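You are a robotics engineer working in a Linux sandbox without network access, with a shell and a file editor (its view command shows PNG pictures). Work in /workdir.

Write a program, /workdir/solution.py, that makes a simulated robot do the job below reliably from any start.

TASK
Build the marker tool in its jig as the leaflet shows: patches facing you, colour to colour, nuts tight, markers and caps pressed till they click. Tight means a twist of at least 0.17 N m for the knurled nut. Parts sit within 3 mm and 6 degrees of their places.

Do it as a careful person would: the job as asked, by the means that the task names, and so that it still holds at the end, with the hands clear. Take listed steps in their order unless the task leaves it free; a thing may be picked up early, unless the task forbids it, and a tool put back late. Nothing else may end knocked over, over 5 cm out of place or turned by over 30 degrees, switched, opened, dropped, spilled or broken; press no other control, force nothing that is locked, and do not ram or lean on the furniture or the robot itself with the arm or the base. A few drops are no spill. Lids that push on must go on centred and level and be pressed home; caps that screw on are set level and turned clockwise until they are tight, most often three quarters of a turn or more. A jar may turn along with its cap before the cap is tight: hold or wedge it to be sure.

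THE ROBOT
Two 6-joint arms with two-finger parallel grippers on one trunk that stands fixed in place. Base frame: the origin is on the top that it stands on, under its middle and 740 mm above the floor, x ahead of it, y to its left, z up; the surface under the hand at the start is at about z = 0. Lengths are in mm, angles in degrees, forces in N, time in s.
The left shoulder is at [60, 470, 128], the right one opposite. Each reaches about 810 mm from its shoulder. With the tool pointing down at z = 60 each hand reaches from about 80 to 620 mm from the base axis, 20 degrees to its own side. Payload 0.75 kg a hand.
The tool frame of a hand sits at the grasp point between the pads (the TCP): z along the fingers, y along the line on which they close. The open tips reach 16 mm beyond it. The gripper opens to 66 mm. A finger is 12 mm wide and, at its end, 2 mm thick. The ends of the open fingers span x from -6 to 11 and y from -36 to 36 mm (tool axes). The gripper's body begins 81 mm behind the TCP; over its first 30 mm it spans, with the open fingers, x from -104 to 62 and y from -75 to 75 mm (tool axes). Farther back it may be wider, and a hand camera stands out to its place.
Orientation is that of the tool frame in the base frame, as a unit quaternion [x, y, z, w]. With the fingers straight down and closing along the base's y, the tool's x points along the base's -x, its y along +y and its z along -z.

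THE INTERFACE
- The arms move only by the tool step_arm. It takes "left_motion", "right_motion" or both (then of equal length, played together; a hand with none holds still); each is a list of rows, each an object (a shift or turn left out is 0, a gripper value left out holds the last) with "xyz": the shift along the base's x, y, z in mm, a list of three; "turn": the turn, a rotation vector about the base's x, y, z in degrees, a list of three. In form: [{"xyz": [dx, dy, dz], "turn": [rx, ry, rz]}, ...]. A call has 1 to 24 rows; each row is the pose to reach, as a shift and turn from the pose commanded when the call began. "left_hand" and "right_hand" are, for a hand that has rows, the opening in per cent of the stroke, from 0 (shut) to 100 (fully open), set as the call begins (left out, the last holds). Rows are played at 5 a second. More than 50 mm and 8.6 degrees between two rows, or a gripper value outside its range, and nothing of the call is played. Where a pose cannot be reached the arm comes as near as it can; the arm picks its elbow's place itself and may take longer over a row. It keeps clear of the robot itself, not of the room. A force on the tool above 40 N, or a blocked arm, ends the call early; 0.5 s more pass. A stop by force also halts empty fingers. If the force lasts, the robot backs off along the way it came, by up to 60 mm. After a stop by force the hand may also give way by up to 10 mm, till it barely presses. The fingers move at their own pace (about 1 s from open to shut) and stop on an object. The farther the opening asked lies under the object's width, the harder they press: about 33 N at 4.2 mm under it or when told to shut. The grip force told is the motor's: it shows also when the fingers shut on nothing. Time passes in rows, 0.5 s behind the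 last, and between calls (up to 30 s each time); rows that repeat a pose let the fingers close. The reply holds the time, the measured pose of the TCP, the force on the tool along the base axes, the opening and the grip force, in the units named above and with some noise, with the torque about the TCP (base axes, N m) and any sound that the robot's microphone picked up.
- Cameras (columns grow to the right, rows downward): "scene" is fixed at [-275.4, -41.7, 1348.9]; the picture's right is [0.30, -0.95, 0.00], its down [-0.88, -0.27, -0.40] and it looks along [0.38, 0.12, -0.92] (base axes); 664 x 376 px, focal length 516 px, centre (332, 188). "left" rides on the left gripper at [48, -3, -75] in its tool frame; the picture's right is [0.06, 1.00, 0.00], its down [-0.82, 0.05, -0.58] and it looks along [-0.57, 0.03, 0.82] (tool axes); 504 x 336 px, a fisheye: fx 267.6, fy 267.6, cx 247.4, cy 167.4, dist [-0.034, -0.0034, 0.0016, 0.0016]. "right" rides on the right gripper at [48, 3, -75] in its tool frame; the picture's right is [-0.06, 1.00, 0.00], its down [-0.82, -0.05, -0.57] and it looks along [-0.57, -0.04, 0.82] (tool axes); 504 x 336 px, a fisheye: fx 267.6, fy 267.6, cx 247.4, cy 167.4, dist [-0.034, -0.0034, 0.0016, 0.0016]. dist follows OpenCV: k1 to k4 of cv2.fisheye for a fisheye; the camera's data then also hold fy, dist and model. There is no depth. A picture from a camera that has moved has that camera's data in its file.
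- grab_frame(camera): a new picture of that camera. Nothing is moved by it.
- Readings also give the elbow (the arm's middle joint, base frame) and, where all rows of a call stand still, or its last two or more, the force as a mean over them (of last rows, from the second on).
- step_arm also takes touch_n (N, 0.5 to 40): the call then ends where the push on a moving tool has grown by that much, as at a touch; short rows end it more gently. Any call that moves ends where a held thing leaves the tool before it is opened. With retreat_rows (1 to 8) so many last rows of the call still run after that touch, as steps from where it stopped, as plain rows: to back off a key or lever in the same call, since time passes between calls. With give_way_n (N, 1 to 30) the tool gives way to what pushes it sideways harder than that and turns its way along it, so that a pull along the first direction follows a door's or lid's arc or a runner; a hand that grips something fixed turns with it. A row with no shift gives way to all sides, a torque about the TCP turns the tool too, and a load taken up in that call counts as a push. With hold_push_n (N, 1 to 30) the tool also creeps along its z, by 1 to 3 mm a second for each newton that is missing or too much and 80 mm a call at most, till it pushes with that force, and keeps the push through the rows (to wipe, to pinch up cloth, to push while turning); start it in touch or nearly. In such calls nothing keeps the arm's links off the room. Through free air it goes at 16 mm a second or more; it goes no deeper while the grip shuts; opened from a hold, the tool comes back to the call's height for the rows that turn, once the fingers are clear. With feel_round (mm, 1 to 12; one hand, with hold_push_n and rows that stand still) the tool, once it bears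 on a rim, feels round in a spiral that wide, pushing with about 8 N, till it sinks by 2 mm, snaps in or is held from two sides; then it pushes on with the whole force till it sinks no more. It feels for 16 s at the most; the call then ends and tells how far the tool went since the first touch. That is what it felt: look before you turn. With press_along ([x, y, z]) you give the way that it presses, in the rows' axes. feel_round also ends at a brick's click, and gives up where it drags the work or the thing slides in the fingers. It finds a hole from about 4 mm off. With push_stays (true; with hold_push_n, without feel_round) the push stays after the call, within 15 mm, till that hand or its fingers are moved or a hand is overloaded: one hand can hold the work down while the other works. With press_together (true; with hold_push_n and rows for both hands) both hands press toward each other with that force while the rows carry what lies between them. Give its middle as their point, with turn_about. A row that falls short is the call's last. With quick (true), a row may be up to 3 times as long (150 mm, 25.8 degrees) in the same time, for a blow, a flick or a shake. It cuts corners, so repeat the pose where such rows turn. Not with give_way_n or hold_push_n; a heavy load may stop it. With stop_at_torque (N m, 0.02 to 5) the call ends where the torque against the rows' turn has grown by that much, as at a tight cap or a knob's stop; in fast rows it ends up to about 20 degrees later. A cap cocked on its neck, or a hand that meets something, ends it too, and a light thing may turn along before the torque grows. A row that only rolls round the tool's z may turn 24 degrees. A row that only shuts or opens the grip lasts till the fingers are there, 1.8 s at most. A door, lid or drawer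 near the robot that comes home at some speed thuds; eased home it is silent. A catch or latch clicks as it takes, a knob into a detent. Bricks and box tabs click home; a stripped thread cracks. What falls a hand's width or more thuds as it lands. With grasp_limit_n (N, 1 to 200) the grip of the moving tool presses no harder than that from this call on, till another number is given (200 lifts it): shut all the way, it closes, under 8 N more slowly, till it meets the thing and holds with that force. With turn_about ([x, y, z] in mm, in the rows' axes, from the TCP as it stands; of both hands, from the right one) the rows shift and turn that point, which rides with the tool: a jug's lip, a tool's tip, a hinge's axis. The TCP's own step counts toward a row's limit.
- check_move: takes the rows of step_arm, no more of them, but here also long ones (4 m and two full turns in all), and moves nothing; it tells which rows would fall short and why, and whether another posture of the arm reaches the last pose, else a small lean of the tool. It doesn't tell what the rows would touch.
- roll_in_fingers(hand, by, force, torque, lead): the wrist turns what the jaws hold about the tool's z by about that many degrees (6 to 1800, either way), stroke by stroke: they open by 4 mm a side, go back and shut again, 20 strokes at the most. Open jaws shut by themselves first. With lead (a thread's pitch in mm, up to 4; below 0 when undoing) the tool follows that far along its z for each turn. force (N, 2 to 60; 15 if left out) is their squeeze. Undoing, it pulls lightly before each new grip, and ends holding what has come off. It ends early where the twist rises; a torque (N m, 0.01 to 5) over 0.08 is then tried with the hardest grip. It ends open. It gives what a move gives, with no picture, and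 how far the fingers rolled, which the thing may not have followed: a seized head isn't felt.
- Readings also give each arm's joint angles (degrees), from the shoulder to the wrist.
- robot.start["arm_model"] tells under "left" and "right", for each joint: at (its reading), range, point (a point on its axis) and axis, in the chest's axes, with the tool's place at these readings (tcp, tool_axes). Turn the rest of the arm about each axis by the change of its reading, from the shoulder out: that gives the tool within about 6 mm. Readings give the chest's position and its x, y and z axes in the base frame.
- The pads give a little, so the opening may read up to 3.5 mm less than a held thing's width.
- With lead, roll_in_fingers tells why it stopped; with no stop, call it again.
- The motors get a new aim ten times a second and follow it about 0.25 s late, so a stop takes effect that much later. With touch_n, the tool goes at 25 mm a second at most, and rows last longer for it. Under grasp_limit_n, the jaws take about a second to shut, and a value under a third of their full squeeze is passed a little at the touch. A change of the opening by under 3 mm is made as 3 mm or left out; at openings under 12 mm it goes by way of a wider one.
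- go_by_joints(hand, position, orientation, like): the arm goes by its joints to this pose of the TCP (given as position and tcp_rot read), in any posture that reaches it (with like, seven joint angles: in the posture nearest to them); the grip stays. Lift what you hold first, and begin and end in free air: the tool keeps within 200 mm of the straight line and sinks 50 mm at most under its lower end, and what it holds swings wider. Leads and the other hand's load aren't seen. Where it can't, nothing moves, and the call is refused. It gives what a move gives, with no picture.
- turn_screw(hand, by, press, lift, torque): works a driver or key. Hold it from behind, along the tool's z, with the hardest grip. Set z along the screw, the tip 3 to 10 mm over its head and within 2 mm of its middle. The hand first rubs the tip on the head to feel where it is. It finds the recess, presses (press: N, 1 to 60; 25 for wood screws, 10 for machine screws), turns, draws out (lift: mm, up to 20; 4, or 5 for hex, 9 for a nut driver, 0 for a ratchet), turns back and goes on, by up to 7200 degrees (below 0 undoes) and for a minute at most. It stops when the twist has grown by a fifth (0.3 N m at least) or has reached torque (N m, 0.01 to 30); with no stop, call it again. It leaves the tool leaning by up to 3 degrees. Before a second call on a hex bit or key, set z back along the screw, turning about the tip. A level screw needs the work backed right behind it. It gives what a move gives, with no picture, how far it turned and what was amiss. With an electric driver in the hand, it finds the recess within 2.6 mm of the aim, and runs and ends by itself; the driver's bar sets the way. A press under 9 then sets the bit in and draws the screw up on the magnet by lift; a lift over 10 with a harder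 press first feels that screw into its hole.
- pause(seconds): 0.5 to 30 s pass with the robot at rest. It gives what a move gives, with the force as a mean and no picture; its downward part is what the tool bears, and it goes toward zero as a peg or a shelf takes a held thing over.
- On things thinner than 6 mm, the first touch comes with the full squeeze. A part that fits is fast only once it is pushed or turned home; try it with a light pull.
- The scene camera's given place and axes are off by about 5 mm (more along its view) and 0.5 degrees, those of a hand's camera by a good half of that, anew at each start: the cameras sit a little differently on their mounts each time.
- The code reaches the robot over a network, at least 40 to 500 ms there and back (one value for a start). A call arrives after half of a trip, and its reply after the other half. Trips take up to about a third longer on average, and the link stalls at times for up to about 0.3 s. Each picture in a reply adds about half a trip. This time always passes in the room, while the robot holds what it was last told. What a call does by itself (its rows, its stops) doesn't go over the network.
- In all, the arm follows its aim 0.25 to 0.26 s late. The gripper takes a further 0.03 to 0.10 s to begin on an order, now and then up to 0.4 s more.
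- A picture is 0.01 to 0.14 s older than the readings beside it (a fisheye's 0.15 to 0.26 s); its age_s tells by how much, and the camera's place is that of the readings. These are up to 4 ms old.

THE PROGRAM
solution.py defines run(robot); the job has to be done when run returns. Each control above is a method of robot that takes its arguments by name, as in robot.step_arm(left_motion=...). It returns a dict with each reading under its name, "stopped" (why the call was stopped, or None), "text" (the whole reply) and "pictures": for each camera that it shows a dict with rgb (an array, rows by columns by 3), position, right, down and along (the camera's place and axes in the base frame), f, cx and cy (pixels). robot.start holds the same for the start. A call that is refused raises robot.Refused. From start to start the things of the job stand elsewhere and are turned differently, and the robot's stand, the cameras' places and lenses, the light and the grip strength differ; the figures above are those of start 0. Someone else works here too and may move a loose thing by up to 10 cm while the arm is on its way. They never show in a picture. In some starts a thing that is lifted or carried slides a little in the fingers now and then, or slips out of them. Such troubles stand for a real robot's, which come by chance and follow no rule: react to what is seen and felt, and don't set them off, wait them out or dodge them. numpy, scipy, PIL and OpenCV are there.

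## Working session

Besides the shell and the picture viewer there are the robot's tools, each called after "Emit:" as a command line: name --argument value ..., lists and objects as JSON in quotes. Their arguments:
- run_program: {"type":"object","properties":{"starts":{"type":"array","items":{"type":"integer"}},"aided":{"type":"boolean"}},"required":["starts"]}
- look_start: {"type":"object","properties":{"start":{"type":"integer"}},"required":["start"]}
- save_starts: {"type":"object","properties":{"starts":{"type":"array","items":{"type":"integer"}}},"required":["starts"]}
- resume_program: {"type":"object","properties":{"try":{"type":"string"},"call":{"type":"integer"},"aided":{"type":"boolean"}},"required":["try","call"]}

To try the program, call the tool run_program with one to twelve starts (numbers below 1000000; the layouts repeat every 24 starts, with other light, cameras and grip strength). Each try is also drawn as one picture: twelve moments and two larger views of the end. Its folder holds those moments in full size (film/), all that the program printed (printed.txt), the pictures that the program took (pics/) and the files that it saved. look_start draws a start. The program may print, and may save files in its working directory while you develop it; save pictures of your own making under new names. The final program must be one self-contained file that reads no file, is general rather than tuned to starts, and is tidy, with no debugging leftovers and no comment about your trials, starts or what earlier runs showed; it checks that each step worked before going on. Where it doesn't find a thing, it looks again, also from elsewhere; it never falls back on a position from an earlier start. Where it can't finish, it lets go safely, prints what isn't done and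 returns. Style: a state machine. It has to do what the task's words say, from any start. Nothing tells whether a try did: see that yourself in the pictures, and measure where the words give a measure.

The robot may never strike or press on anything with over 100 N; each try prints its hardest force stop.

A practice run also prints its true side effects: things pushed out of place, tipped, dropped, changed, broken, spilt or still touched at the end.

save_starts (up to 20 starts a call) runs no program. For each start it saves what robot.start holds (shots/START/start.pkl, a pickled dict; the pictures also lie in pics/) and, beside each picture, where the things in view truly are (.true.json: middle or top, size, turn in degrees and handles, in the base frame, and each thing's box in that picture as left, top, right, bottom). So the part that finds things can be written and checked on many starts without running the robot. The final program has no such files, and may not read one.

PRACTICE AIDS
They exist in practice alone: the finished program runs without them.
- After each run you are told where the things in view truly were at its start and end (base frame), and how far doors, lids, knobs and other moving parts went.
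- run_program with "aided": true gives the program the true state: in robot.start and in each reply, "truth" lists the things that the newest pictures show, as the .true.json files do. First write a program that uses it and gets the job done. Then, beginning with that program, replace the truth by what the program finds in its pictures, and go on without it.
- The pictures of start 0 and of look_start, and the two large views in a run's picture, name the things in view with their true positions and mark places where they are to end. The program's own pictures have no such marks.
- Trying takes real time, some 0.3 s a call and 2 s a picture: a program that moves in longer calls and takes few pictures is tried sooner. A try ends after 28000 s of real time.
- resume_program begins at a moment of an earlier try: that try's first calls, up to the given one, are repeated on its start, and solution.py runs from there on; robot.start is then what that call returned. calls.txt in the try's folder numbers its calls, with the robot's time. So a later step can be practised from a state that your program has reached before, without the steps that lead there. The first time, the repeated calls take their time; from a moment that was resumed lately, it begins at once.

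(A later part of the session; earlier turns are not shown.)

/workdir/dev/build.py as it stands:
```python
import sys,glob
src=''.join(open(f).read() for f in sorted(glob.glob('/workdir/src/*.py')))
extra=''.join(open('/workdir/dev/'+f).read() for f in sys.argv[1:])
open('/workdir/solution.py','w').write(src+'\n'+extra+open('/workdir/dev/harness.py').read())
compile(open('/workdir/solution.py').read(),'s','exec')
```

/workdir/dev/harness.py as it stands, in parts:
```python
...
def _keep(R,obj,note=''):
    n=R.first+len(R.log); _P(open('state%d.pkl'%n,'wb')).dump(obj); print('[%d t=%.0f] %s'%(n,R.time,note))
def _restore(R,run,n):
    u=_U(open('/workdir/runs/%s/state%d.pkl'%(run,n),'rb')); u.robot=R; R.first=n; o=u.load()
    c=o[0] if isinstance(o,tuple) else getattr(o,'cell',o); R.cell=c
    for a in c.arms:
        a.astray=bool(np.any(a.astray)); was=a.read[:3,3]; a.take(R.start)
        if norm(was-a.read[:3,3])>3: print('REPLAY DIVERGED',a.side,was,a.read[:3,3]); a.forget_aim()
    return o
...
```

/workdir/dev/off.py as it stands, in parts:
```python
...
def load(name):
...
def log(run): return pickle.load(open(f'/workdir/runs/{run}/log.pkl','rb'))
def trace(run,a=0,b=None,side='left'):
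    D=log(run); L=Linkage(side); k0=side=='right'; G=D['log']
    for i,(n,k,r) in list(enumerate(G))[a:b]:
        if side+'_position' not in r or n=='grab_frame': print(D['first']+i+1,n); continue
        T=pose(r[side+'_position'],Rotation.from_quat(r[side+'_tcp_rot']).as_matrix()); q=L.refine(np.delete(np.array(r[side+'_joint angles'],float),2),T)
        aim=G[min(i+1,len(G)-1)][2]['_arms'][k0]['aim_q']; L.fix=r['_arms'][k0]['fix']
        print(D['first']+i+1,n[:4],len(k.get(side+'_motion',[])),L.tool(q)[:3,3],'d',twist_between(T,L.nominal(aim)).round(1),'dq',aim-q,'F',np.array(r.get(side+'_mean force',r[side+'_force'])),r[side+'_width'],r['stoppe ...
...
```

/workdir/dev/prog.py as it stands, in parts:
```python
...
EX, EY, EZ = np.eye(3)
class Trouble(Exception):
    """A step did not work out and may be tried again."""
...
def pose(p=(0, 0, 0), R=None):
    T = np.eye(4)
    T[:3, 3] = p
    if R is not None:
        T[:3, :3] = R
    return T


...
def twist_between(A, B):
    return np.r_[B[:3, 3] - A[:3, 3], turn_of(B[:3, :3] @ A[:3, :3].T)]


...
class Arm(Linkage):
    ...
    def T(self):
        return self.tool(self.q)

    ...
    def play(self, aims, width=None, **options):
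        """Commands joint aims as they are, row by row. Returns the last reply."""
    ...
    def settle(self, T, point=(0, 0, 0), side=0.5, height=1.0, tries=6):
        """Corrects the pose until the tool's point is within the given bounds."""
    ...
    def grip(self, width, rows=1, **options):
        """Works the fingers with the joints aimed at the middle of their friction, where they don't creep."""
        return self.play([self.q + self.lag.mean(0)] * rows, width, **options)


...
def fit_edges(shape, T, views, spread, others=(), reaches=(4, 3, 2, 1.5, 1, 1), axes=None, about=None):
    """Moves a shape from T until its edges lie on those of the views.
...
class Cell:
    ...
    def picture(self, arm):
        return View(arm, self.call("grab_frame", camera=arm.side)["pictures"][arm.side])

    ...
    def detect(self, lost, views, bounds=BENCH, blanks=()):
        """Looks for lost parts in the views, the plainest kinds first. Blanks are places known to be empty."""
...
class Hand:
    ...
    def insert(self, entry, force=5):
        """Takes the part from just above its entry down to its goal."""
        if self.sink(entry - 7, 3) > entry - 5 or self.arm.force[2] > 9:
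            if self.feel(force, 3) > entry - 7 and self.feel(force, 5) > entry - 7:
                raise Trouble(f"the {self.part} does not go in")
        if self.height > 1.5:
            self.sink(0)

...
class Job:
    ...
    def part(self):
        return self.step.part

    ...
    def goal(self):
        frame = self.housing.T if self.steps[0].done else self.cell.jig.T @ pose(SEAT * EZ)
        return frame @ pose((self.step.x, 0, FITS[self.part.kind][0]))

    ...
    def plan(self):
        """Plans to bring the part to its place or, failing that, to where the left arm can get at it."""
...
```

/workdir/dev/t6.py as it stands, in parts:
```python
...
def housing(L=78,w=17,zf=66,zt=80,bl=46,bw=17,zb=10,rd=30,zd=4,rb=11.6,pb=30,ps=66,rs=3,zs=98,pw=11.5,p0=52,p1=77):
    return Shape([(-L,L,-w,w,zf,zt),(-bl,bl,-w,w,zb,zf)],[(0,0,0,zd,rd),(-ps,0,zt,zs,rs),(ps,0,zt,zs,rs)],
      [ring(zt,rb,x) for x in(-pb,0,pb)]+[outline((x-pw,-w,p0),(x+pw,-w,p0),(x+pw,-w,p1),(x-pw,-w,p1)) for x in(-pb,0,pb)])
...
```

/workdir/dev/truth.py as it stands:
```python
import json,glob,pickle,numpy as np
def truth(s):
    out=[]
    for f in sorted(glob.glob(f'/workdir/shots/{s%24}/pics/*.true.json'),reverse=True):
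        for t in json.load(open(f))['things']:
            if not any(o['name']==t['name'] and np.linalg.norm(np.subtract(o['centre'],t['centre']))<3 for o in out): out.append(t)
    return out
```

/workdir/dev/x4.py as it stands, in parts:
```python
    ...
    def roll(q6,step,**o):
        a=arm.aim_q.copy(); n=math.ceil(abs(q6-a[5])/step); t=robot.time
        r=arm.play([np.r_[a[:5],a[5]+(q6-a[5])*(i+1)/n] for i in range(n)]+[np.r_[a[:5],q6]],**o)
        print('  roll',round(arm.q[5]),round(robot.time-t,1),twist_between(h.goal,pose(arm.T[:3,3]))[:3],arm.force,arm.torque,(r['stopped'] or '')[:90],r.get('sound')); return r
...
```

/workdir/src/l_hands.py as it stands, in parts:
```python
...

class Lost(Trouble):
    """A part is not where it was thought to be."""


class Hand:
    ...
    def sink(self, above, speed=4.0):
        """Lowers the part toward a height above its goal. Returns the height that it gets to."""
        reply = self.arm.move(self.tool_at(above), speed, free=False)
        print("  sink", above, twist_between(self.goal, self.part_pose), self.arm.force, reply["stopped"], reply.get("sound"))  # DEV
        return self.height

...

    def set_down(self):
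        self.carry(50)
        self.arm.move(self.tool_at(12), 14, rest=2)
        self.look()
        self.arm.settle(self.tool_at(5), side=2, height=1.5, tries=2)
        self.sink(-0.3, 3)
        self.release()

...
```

```bash
cd /workdir; ls runs | tail -8; ls runs/030_start26 | head -30; python3 - <<'E'
import sys; sys.path.insert(0,'dev')
from truth import truth
for t in truth(26): print({k:v for k,v in t.items() if k not in('box',)})
E
ls v | head -50
```

```text
023_start26
024_start26
025_start26
026_start26
027_start26
028_start26
029_start26
030_start26
calls.txt
film
film.png
log.pkl
pics
printed.txt
solution.py
state335.pkl
state358.pkl
state405.pkl
{'name': 'tool housing', 'centre': [402.0, 161.0, 49.0], 'size': [156.0, 60.0, 98.0], 'yaw': 169.0, 'tilt': 0, 'foot_top_z': [0.0, 98.0]}
{'name': 'retaining plate', 'centre': [393.0, 430.0, 21.0], 'size': [156.0, 34.0, 10.0], 'yaw': -67.0, 'tilt': 0, 'foot_top_z': [16.0, 26.0]}
{'name': 'coil spring', 'centre': [171.0, 155.0, 15.0], 'size': [21.0, 20.0, 30.0], 'yaw': 155.0, 'tilt': 0, 'foot_top_z': [0.0, 30.0]}
{'name': 'orange plunger', 'centre': [528.0, 539.0, 25.0], 'size': [22.0, 22.0, 50.0], 'yaw': 155.0, 'tilt': 0, 'foot_top_z': [0.0, 50.0]}
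{'name': 'coil spring', 'centre': [173.0, 358.0, 15.0], 'size': [21.0, 20.0, 30.0], 'yaw': 122.0, 'tilt': 0, 'foot_top_z': [0.0, 30.0]}
{'name': 'purple plunger', 'centre': [120.0, 267.0, 25.0], 'size': [22.0, 22.0, 50.0], 'yaw': 130.0, 'tilt': 0, 'foot_top_z': [0.0, 50.0]}
{'name': 'coil spring', 'centre': [516.0, 466.0, 15.0], 'size': [21.0, 20.0, 30.0], 'yaw': 14.0, 'tilt': 0, 'foot_top_z': [0.0, 30.0]}
{'name': 'teal plunger', 'centre': [439.0, 243.0, 25.0], 'size': [22.0, 22.0, 50.0], 'yaw': -77.0, 'tilt': 0, 'foot_top_z': [0.0, 50.0]}
{'name': 'orange marker', 'centre': [405.0, -19.0, 69.0], 'size': [14.0, 14.0, 122.0], 'yaw': 96.0, 'tilt': 0, 'foot_top_z': [8.0, 130.0]}
{'name': 'orange marker cap', 'centre': [258.0, -62.0, 8.0], 'size': [16.0, 16.0, 49.0], 'yaw': 118.0, 'tilt': 90, 'foot_top_z': [0.0, 16.0]}
{'name': 'purple marker', 'centre': [411.0, -70.0, 69.0], 'size': [14.0, 14.0, 122.0], 'yaw': 96.0, 'tilt': 0, 'foot_top_z': [8.0, 130.0]}
{'name': 'purple marker cap', 'centre': [308.0, 66.0, 8.0], 'size': [16.0, 16.0, 49.0], 'yaw': -36.0, 'tilt': 90, 'foot_top_z': [-3.0, 19.0]}
{'name': 'teal marker', 'centre': [399.0, 33.0, 69.0], 'size': [14.0, 14.0, 122.0], 'yaw': 96.0, 'tilt': 0, 'foot_top_z': [8.0, 130.0]}
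{'name': 'teal marker cap', 'centre': [105.0, 3.0, 8.0], 'size': [16.0, 16.0, 49.0], 'yaw': 72.0, 'tilt': 90, 'foot_top_z': [0.0, 16.0]}
{'name': 'knurled nut', 'centre': [204.0, 58.0, 8.0], 'size': [24.0, 24.0, 16.0], 'yaw': -116.0, 'tilt': 0, 'foot_top_z': [0.0, 16.0]}
{'name': 'knurled nut', 'centre': [430.0, -145.0, 8.0], 'size': [24.0, 24.0, 16.0], 'yaw': 127.0, 'tilt': 0, 'foot_top_z': [0.0, 16.0]}
a.png
b.png
left.png
right.png
sc0.png
sc1.png
sc2.png
```

View /workdir/runs/030_start26/film.png

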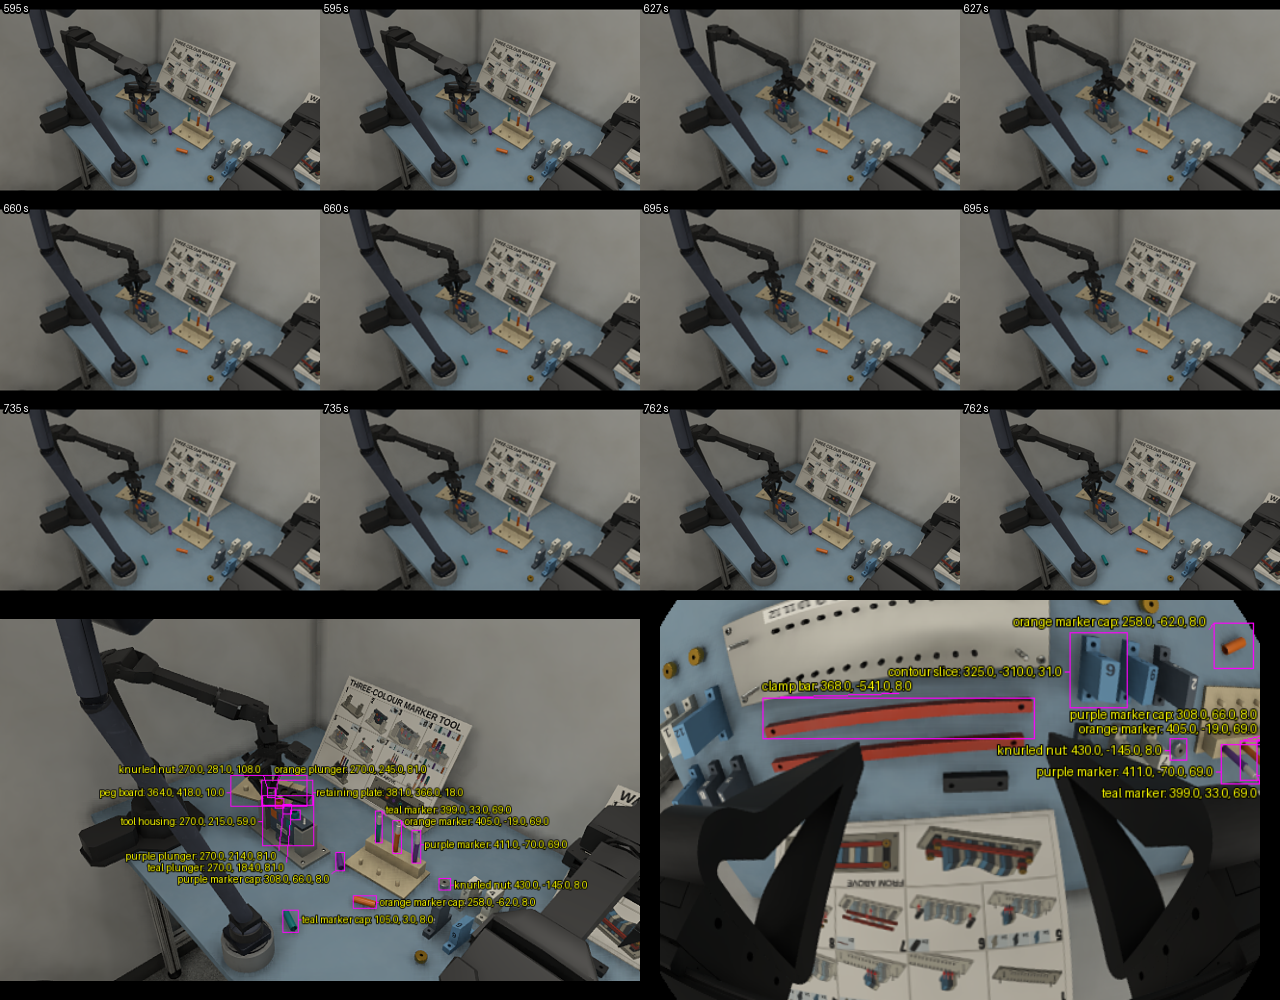

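```bash
cd /workdir; tail -40 runs/030_start26/printed.txt; python3 - <<'E'
import pickle
D=pickle.load(open('runs/030_start26/log.pkl','rb'))
for n,k,r in D['log'][-8:-4]:
    print(n,{a:(b if not a.endswith('motion') else len(b)) for a,b in k.items()}); print(r['text'][:900])
E
```

```text
[335 t=0] plate
nut left  cost 4.1 lean 0 43.2 43.2
  pick nut [ 0.72 -2.37 -5.84 -0.1  -0.08 -0.  ] 0.77
  pick nut [ 0.27 -0.57 -0.63 -0.45 -0.01 -0.02] 0.84
  grip 21.3 [ 0.9   2.68  1.64 -0.19  0.43  0.26]
  hold [-0.33  0.94 -1.48  0.42 -0.34  0.  ] [0.49 0.47 0.16] 21.3
  hold [ 3.02 -0.19 -2.76  0.31  5.13 -0.02] [0.58 0.56 0.29] 21.3
  anchor [ 0.91  0.46 -0.36  0.01  0.01  0.06] 0.54
  hold [ 0.53 -0.05 -1.08  0.07  0.31 -0.01] [0.6  0.58 0.23] 21.3
  anchor [ 0.77  0.2  -0.37  0.01  0.01 -0.01] 0.4
  aligned True [-0.03  0.27 10.46] [ 0.11  0.13 -0.1 ]
not done: nut, nut, teal marker, purple marker, orange marker, teal cap, purple cap, orange cap
  sink 3 [ 0.98 -0.41  3.69 -0.05 -0.2   0.03] [ 0.5  1.  11.7] None None
  hold [ 0.58 -0.15 -1.39  0.37  2.99 -0.05] [0.7  0.3  0.25] 21.3
[358 t=663] nut on
  roll -160 3.2 [-3.19  0.51 19.38] [-4.7  6.6 10.9] [0.32 0.12 0.04]  None
0 [-0.47 -1.69  6.43  1.07  1.53 -0.  ] 0.53 141.0
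  roll 160 4.6 [-2.07  0.41 19.3 ] [ 1.8 -1.  -0.3] [0.01 0.09 0.01]  None
  roll -160 4.2 [ 0.13 -0.05 25.68] [-2.1  2.   0.1] [0.22 0.09 0.04]  None
1 [-0.84 -2.05  4.14 -1.62  0.35  0.  ] 0.52 -174.0
  roll 160 4.6 [ 0.74 -0.25 25.8 ] [-0.2 -1.3 -0.1] [ 0.05 -0.05 -0.06]  None
  roll -159 4.4 [-1.   -0.7  21.08] [-0.1  0.3 -0.4] [0.16 0.16 0.05]  None
2 [-0.45 -1.97  3.73 -0.38 -1.52 -0.  ] 0.54 -128.0
  roll 160 4.7 [-0.09 -0.6  21.39] [ 0.6 -1.6  0.7] [ 0.23  0.17 -0.05]  None
  roll -160 4.3 [ 0.1  -0.6  22.08] [-1.2  0.5 -0.6] [0.3  0.08 0.02]  None
3 [-0.53 -2.09  2.93 -0.61 -0.78  0.  ] 0.56 -84.0
  roll 159 4.7 [ 0.51 -0.8  22.5 ] [-0.6  0.3 -1.6] [-0.06 -0.17 -0.01]  None
  roll -159 4.2 [-0.54 -0.58 19.05] [-0.6  4.1 -0.3] [0.11 0.17 0.04]  None
4 [-0.45 -1.87  1.84  0.12 -2.   -0.  ] 0.59 -38.0
  roll 160 4.7 [ 0.38 -0.99 19.47] [ 1.5 -0.4  0.3] [ 0.02  0.01 -0.01]  None
  roll -160 4.3 [-0.44 -0.77 18.95] [ 1.3 -1.  -0.4] [0.25 0.09 0.04]  None
5 [-0.42 -2.    1.3  -0.41 -1.63 -0.  ] 0.56 6.0
  roll 160 4.6 [-0.04 -0.88 19.35] [ 0.2 -0.4 -0.6] [0.01 0.02 0.02]  None
  roll -160 4.2 [-0.77 -0.48 18.42] [-0.5  0.3  0.3] [0.28 0.05 0.01]  None
6 [-0.53 -2.03 -0.3  -0.42 -1.68 -0.  ] 0.57 51.0
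  roll 160 4.6 [-0.76 -0.48 18.93] [-0.3  1.4 -2.4] [-0.18 -0.25 -0.02]  None
  roll -29 3.1 [-1.08  2.91 15.96] [-3.6  4.   4.5] [-0.17 -0.17 -0.12] stopped in row 11 (left hand): the torque grew by the amount asked; the commanded pose is  None
7 [ 0.85 -0.78 -0.63  1.9   0.48  0.01] 0.6 -113.0
[405 t=761] nut turned
real 96 s cpu 4 s
step_arm {'left_motion': 3, 'left_hand': 51.515151515151516}
time_s: 749.1
left_position: [271.2, 282.5, 119.0]
left_tcp_rot: [0.985, -0.172, 0.014, 0.021]
left_force: [-1.9, 1.6, -2.5]
left_mean force: [-1.66, 1.32, -3.24]
left_ft_torque: [-0.17, -0.25, 0.0]
left_width: 33.6
left_grip_force: 0.1
left_joint angles: [40.7, -11.9, 0.0, 124.5, 1.4, 64.8, -159.7]
left_elbow: [57.0, 471.9, 433.9]
right_position: [298.7, -461.4, 262.1]
right_tcp_rot: [0.028, 0.998, 0.043, 0.03]
right_force: [1.1, 1.0, -0.8]
right_mean force: [0.28, -0.07, 0.05]
right_ft_torque: [0.02, 0.01, 0.01]
right_width: 66.1
right_grip_force: 0.1
right_joint angles: [-2.1, -24.7, 0.0, 108.0, 4.9, 93.4, 1.5]
right_elbow: [-11.0, -467.0, 425.0]
left joints allow a turn about the tool's z of: [10.0, -330.0]
chest position: [0.1, 0.1, 127.7]
chest axes: [[1.0, 0.0, 0.0], [0.0, 1.0, 0.0], [0.0, 0.0, 1.0]]
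grab_frame {'camera': 'left'}
taken
step_arm {'left_motion': 16}
time_s: 753.7
left_position: [271.2, 282.6, 119.4]
left_tcp_rot: [0.865, -0.501, 0.02, 0.016]
left_force: [-0.3, 1.4, -2.4]
left_ft_torque: [-0.18, -0.25, -0.02]
left_width: 33.6
left_grip_force: 0.1
left_joint angles: [40.6, -11.9, 0.0, 124.5, 1.6, 64.8, 159.8]
left_elbow: [57.0, 471.9, 433.9]
right_position: [298.7, -461.4, 262.1]
right_tcp_rot: [0.028, 0.998, 0.043, 0.03]
right_force: [0.4, -0.1, -0.7]
right_ft_torque: [-0.01, 0.01, 0.0]
right_width: 66.1
right_grip_force: 0.0
right_joint angles: [-2.1, -24.7, 0.0, 108.0, 4.9, 93.4, 1.5]
right_elbow: [-11.0, -467.0, 425.0]
left joints allow a turn about the tool's z of: [330.0, -10.0]
chest position: [0.1, 0.1, 127.7]
chest axes: [[1.0, 0.0, 0.0], [0.0, 1.0, 0.0], [0.0, 0.0, 1.0]]
step_arm {'left_motion': 2}
time_s: 755.0
left_position: [271.4, 280.6, 117.0]
left_tcp_rot: [0.865, -0.501, 0.021, 0.016]
left_force: [0.5, 1.0, 4.3]
left_ft_torque: [0.11, 0.16, -0.03]
left_width: 33.6
left_grip_force: 0.2
left_joint angles: [40.9, -11.6, 0.0, 124.6, 1.6, 64.2, 160.0]
left_elbow: [59.2, 471.0, 434.1]
right_position: [298.7, -461.4, 262.1]
right_tcp_rot: [0.028, 0.998, 0.043, 0.03]
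right_force: [0.0, 0.8, -0.2]
right_ft_torque: [0.01, 0.02, -0.02]
right_width: 66.1
right_grip_force: 0.1
right_joint angles: [-2.1, -24.7, 0.0, 108.0, 4.9, 93.4, 1.5]
right_elbow: [-11.0, -467.0, 425.0]
left joints allow a turn about the tool's z of: [330.0, -10.0]
chest position: [0.1, 0.1, 127.7]
chest axes: [[1.0, 0.0, 0.0], [0.0, 1.0, 0.0], [0.0, 0.0, 1.0]]
```

```bash
cd /workdir; python3 - <<'E'
import re
p='src/l_hands.py'; s=open(p).read()
s=s.replace('''    def set_down(self):''','''    def roll(self, q6, step, **options):
        """Turns the last joint alone, by a step a row."""
        first = self.arm.aim_q
        angles = np.linspace(first[5], q6, math.ceil(abs(q6 - first[5]) / step) + 2)[1:]
        return self.arm.play([np.r_[first[:5], angle] for angle in (*angles, q6)], **options)

    def regrip(self, q6, force):
        """Lets go of a nut on its stud, looks where it is and takes it again with the wrist turned back."""
        arm, nut = self.arm, self.part
        arm.load = None
        arm.grip(34, 3)
        nut.T, share = fit_edges(nut.shape, nut.T, [self.cell.picture(arm)], (0.7, 0.7, 2, 1, 1, 1), reaches=(6, 4, 3, 2, 1.5, 1))
        print("  nut", twist_between(self.goal, nut.T), round(share, 2), arm.T[:3, 3] - nut.T[:3, 3])  # DEV
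        self.roll(q6, 22)
        over = self.goal[:3, 3] + EZ * (np.clip(nut.T[2, 3] - self.goal[2, 3], 0, 6) - self.plan.hold[2, 3] * -1)
        arm.settle(pose(over, arm.T[:3, :3]), side=1, height=1.2, tries=3)
        arm.grip(0, 3, grasp_limit_n=force)
        if not self.holding:
            raise Lost("the nut is not on its stud")

    def run_down(self):
        """Spins a nut down its stud, stroke by stroke, till it meets its seat."""
        for _ in range(11):
            self.regrip(STROKE, 15)
            reply = self.roll(-STROKE, 20, stop_at_torque=0.2)
            print("  roll", round(self.arm.q[5]), self.arm.force, self.arm.torque, (reply["stopped"] or "")[:70], reply.get("sound"))  # DEV
            if reply["stopped"]:
                return
        raise Trouble("the nut does not run down its stud")

    def set_down(self):''')
s=s.replace('''class Lost(Trouble):''','''STROKE = 160.0


class Lost(Trouble):''')
s=s.replace("- self.plan.hold[2, 3] * -1)","+ self.plan.hold[2, 3])")
open(p,'w').write(s)
E
cat > dev/x6.py <<'E'
_LIMIT=900
def _STOP(job,where=None): return job.part.kind=='nut' and where
def tyaw(robot): return [(t['yaw'],t['centre']) for t in robot.truth if 'nut' in t['name'] and t['centre'][2]>50]
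def run(robot):
    job=_restore(robot,'027_start26',313); c=job.cell; arm=c.left; c.right.astray=True; S=job.steps
    for s in S[4:7]: s.part.T=job.housing.T@pose((s.x,0,46))
    S[8].part,S[9].part=S[9].part,S[8].part
    c.detect([s.part for s in S if s.part.kind=='marker'],c.views)
    job.run(job.choose); h=job.hand; nut=h.part; print(h.plan.hold)
    h.sink(4,3); _keep(robot,job,'nut on')
    h.run_down(); _keep(robot,job,'nut seated')
    h.regrip(60,200); print(tyaw(robot))
    for k in range(14):
        r=h.roll(arm.aim_q[5]-2,2); 
        if k%2: c.picture(arm)
        print(round(arm.aim_q[5],1),round(arm.q[5],1),arm.torque,r.get('sound'),tyaw(robot))
        if arm.torque[2]>0.45: break
    _keep(robot,job,'tight')
E
python3 dev/build.py x6.py
```

```text
(no output)
```

Emit:
resume_program --try "027_start26" --call 313 --aided true

```text
start 26: the program ran to its end; ended at 650 s after 22 calls; force stops 0; side effects: head plunger purple is still touched; picture: runs/031_start26/film.png
truly, at the start (base frame, mm): tool housing middle [402.0, 161.0, 49.0], turned 169.0 degrees; retaining plate middle [393.0, 430.0, 21.0], turned -67.0 degrees; coil spring middle [171.0, 155.0, 15.0], turned 155.0 degrees; orange plunger middle [528.0, 539.0, 25.0], turned 155.0 degrees; coil spring middle [173.0, 358.0, 15.0], turned 122.0 degrees; purple plunger middle [120.0, 267.0, 25.0], turned 130.0 degrees; coil spring middle [516.0, 466.0, 15.0], turned 14.0 degrees; teal plunger middle [439.0, 243.0, 25.0], turned -77.0 degrees; orange marker middle [405.0, -19.0, 69.0], turned 96.0 degrees; orange marker cap middle [258.0, -62.0, 8.0], turned 118.0 degrees; purple marker middle [411.0, -70.0, 69.0], turned 96.0 degrees; purple marker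 cap middle [308.0, 66.0, 8.0], turned -36.0 degrees; teal marker middle [399.0, 33.0, 69.0], turned 96.0 degrees; teal marker cap middle [105.0, 3.0, 8.0], turned 72.0 degrees; knurled nut middle [204.0, 58.0, 8.0], turned -116.0 degrees; knurled nut middle [430.0, -145.0, 8.0], turned 127.0 degrees
truly, at the end (base frame, mm): tool housing middle [281.0, 215.0, 66.0], turned -90.0 degrees; retaining plate middle [392.0, 430.0, 21.0], turned -67.0 degrees; orange plunger middle [273.0, 245.0, 86.0], turned 108.0 degrees; purple plunger middle [274.0, 214.0, 87.0], turned 112.0 degrees; teal plunger middle [273.0, 184.0, 86.0], turned -91.0 degrees; orange marker middle [405.0, -19.0, 69.0], turned 96.0 degrees; orange marker cap middle [258.0, -62.0, 8.0], turned 118.0 degrees; purple marker middle [411.0, -70.0, 69.0], turned 96.0 degrees; purple marker cap middle [308.0, 66.0, 8.0], turned -36.0 degrees; teal marker middle [399.0, 33.0, 69.0], turned 96.0 degrees; teal marker cap middle [105.0, 3.0, 8.0], turned 72.0 degrees; knurled nut middle [204.0, 58.0, 8.0], turned -116.0 degrees; knurled nut middle [430.0, -145.0, 8.0], turned 127.0 degrees; peg board middle [365.0, 418.0, 10.0], turned -67.0 degrees; clamp bar middle [368.0, -541.0, 8.0], turned -91.0 degrees; contour slice middle [325.0, -310.0, 31.0], turned -91.0 degrees
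[313 t=0] plate
plate left  cost 4.4 lean 0 54 54
  pick plate [ 0.95  0.53  0.38 -0.02  0.12 -0.11] 1
  pick plate [-0.09 -0.05  0.   -0.11  0.23  0.03] 1
  grip 32.9 [ 0.42 -0.18 -0.41  0.15 -0.14 -0.4 ]
trouble: the left arm was stopped: stopped in row 6 (left hand): the held thing left the tool; the commanded pose is now the measured one
not done: plate, nut, nut, teal marker, purple marker, orange marker, teal cap, purple cap, orange cap
[[-1.   0.   0.   2.7]
 [ 0.   1.   0.  -0. ]
 [ 0.   0.  -1.  17.3]
 [ 0.   0.   0.   1. ]]
  sink 4 [ 8.9   9.66  8.84  0.79 -1.07  0.85] [-2.  17.9 -3.5] None None
[327 t=638] nut on
  nut [ 9.14  8.6   7.62  2.71 -1.14  0.37] 0.24 [ 7.49  0.01 23.51]
Traceback (most recent call last):
  File "solution.py", line 2052, in run
    try: _run0(R)
         ~~~~~^^^
  File "solution.py", line 2001, in run
    h.run_down(); _keep(robot,job,'nut seated')
    ~~~~~~~~~~^^
  File "solution.py", line 1788, in run_down
    self.regrip(STROKE, 15)
    ~~~~~~~~~~~^^^^^^^^^^^^
  File "solution.py", line 1783, in regrip
    raise Lost("the nut is not on its stud")
<run_path>.Lost: the nut is not on its stud

real 29 s cpu 2 s
```

```bash
cd /workdir; python3 - <<'E'
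import sys; sys.path.insert(0,'dev')
from off import *
trace('031_start26',0,16)
D=log('031_start26')
for n,k,r in D['log']:
    if r.get('stopped'): print(r['text'])
E
cat runs/031_start26/calls.txt | tail -12
```

```text
314 step 20 [394.89 422.34  72.87] d [ 0.3  1.6  1.7 -0.3 -0.2  0. ] dq [-0.43 -0.27 -0.02  0.31  0.06 -0.54] F [ 1.48 -0.24  3.95] 53.5 
315 grab_frame
316 step 4 [395.16 423.09  54.34] d [ 1.1  2.  -0.3 -0.4 -0.1 -0.2] dq [-0.57  0.05 -0.01  0.42 -0.27 -1.02] F [ 1.67 -0.5   4.65] 53.5 
317 grab_frame
318 step 4 [395.59 425.29  32.35] d [ 1.2  0.3  1.3 -0.2 -0.3  0.1] dq [-0.2  -0.19 -0.06  0.24 -0.13 -0.21] F [ 2.17 -0.87  4.07] 53.5 
319 step 2 [397.67 423.49  33.76] d [ 6.8 -0.8 13.1 -0.3 -2.4 -0.1] dq [ 0.   -1.76 -0.6  -0.06 -0.06 -0.08] F [-1.3  1.  -4.8] 53.5 
320 step 2 [396.24 423.38  32.94] d [ 1.8  0.2 10.7 -0.4 -1.4 -0.1] dq [-0.17 -1.79 -0.04  0.2   0.37 -0.4 ] F [ 9.5 -0.1 -3.7] 53.5 
321 step 5 [396.25 423.58  33.14] d [ 4.2 -0.2  7.4 -0.3 -1.3 -0. ] dq [-0.12 -0.93 -0.43  0.1   0.06 -0.21] F [-2.8   0.65 -0.13] 32.9 
322 step 6 [397.02 423.77  69.  ] d [ 0.  0.  0. -0.  0. -0.] dq [0. 0. 0. 0. 0. 0.] F [-0.39 -0.13 -6.97] 0.0 stopped in row 6 (left hand): the held thing left the tool; the commanded pose is now the measured one
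323 step 24 [370.51 374.52  84.58] d [-2.1 -0.3  4.  -0.1 -0.5 -0.2] dq [ 0.16 -1.    0.35 -0.    0.18 -0.04] F [ 9.7 -3.  -2. ] 0.0 
324 step 24 [340.58 325.58  93.32] d [-1.6  0.2  4.8 -0.4 -0.4 -0.1] dq [-0.01 -1.    0.14  0.2   0.34 -0.25] F [ 6.6 -2.6 -2.6] 0.0 
325 step 24 [312.17 277.65 104.88] d [ 1.  -3.   6.8 -1.  -0.7 -0. ] dq [ 0.1  -0.8  -0.51  0.38  0.14 -0.08] F [-0.8  0.9 -5.5] 0.0 
326 step 24 [283.61 228.93 113.97] d [-0.5 -2.8 -1.1 -0.2  0.3 -0.1] dq [ 0.2   0.42 -0.27  0.35 -0.09 -0.07] F [-5.8  6.8 -2.7] 0.0 
327 step 11 [277.75 218.72 116.55] d [ -7.  -13.    0.3  -1.5   0.8  -0.9] dq [ 1.4   0.52 -0.72  1.69 -0.48 -0.07] F [-2.  17.9 -3.5] 0.0 
328 step 3 [285.89 221.07 122.01] d [-6.3 -3.7  2.2 -0.8  0.8 -0.1] dq [ 0.58 -0.46  0.04  1.18  0.33  0.03] F [9.48 0.28 1.04] 33.2 
329 grab_frame
time_s: 612.1
left_position: [395.9, 428.5, 69.0]
left_tcp_rot: [0.573, 0.82, 0.012, -0.011]
left_force: [3.4, -0.7, 1.0]
left_mean force: [-0.39, -0.13, -6.97]
left_ft_torque: [0.12, 0.24, -0.02]
left_width: 0.0
left_grip_force: 24.4
left_joint angles: [8.1, 4.4, 0.0, 116.4, -2.1, 59.7, -60.8]
left_elbow: [142.1, 458.1, 423.1]
right_position: [298.7, -461.4, 262.0]
right_tcp_rot: [0.027, 0.998, 0.043, 0.03]
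right_force: [-1.3, -0.1, -0.4]
right_mean force: [0.14, 0.19, -0.37]
right_ft_torque: [-0.02, 0.01, -0.01]
right_width: 66.1
right_grip_force: 0.0
right_joint angles: [-2.1, -24.7, 0.0, 108.0, 4.9, 93.4, 1.5]
right_elbow: [-10.9, -467.0, 425.1]
left joints allow a turn about the tool's z of: [110.0, -230.0]
chest position: [0.1, 0.1, 127.7]
chest axes: [[1.0, 0.0, 0.0], [0.0, 1.0, 0.0], [0.0, 0.0, 1.0]]
stopped in row 6 (left hand): the held thing left the tool; the commanded pose is now the measured one
324 623.4 s step_arm
325 629.1 s step_arm
326 634.8 s step_arm
327 637.8 s step_arm
328 639.3 s step_arm
329 639.7 s grab_frame
330 643.1 s step_arm
331 644.4 s step_arm
332 645.5 s go_by_joints
333 646.7 s step_arm
334 648.0 s step_arm
335 649.4 s step_arm
```

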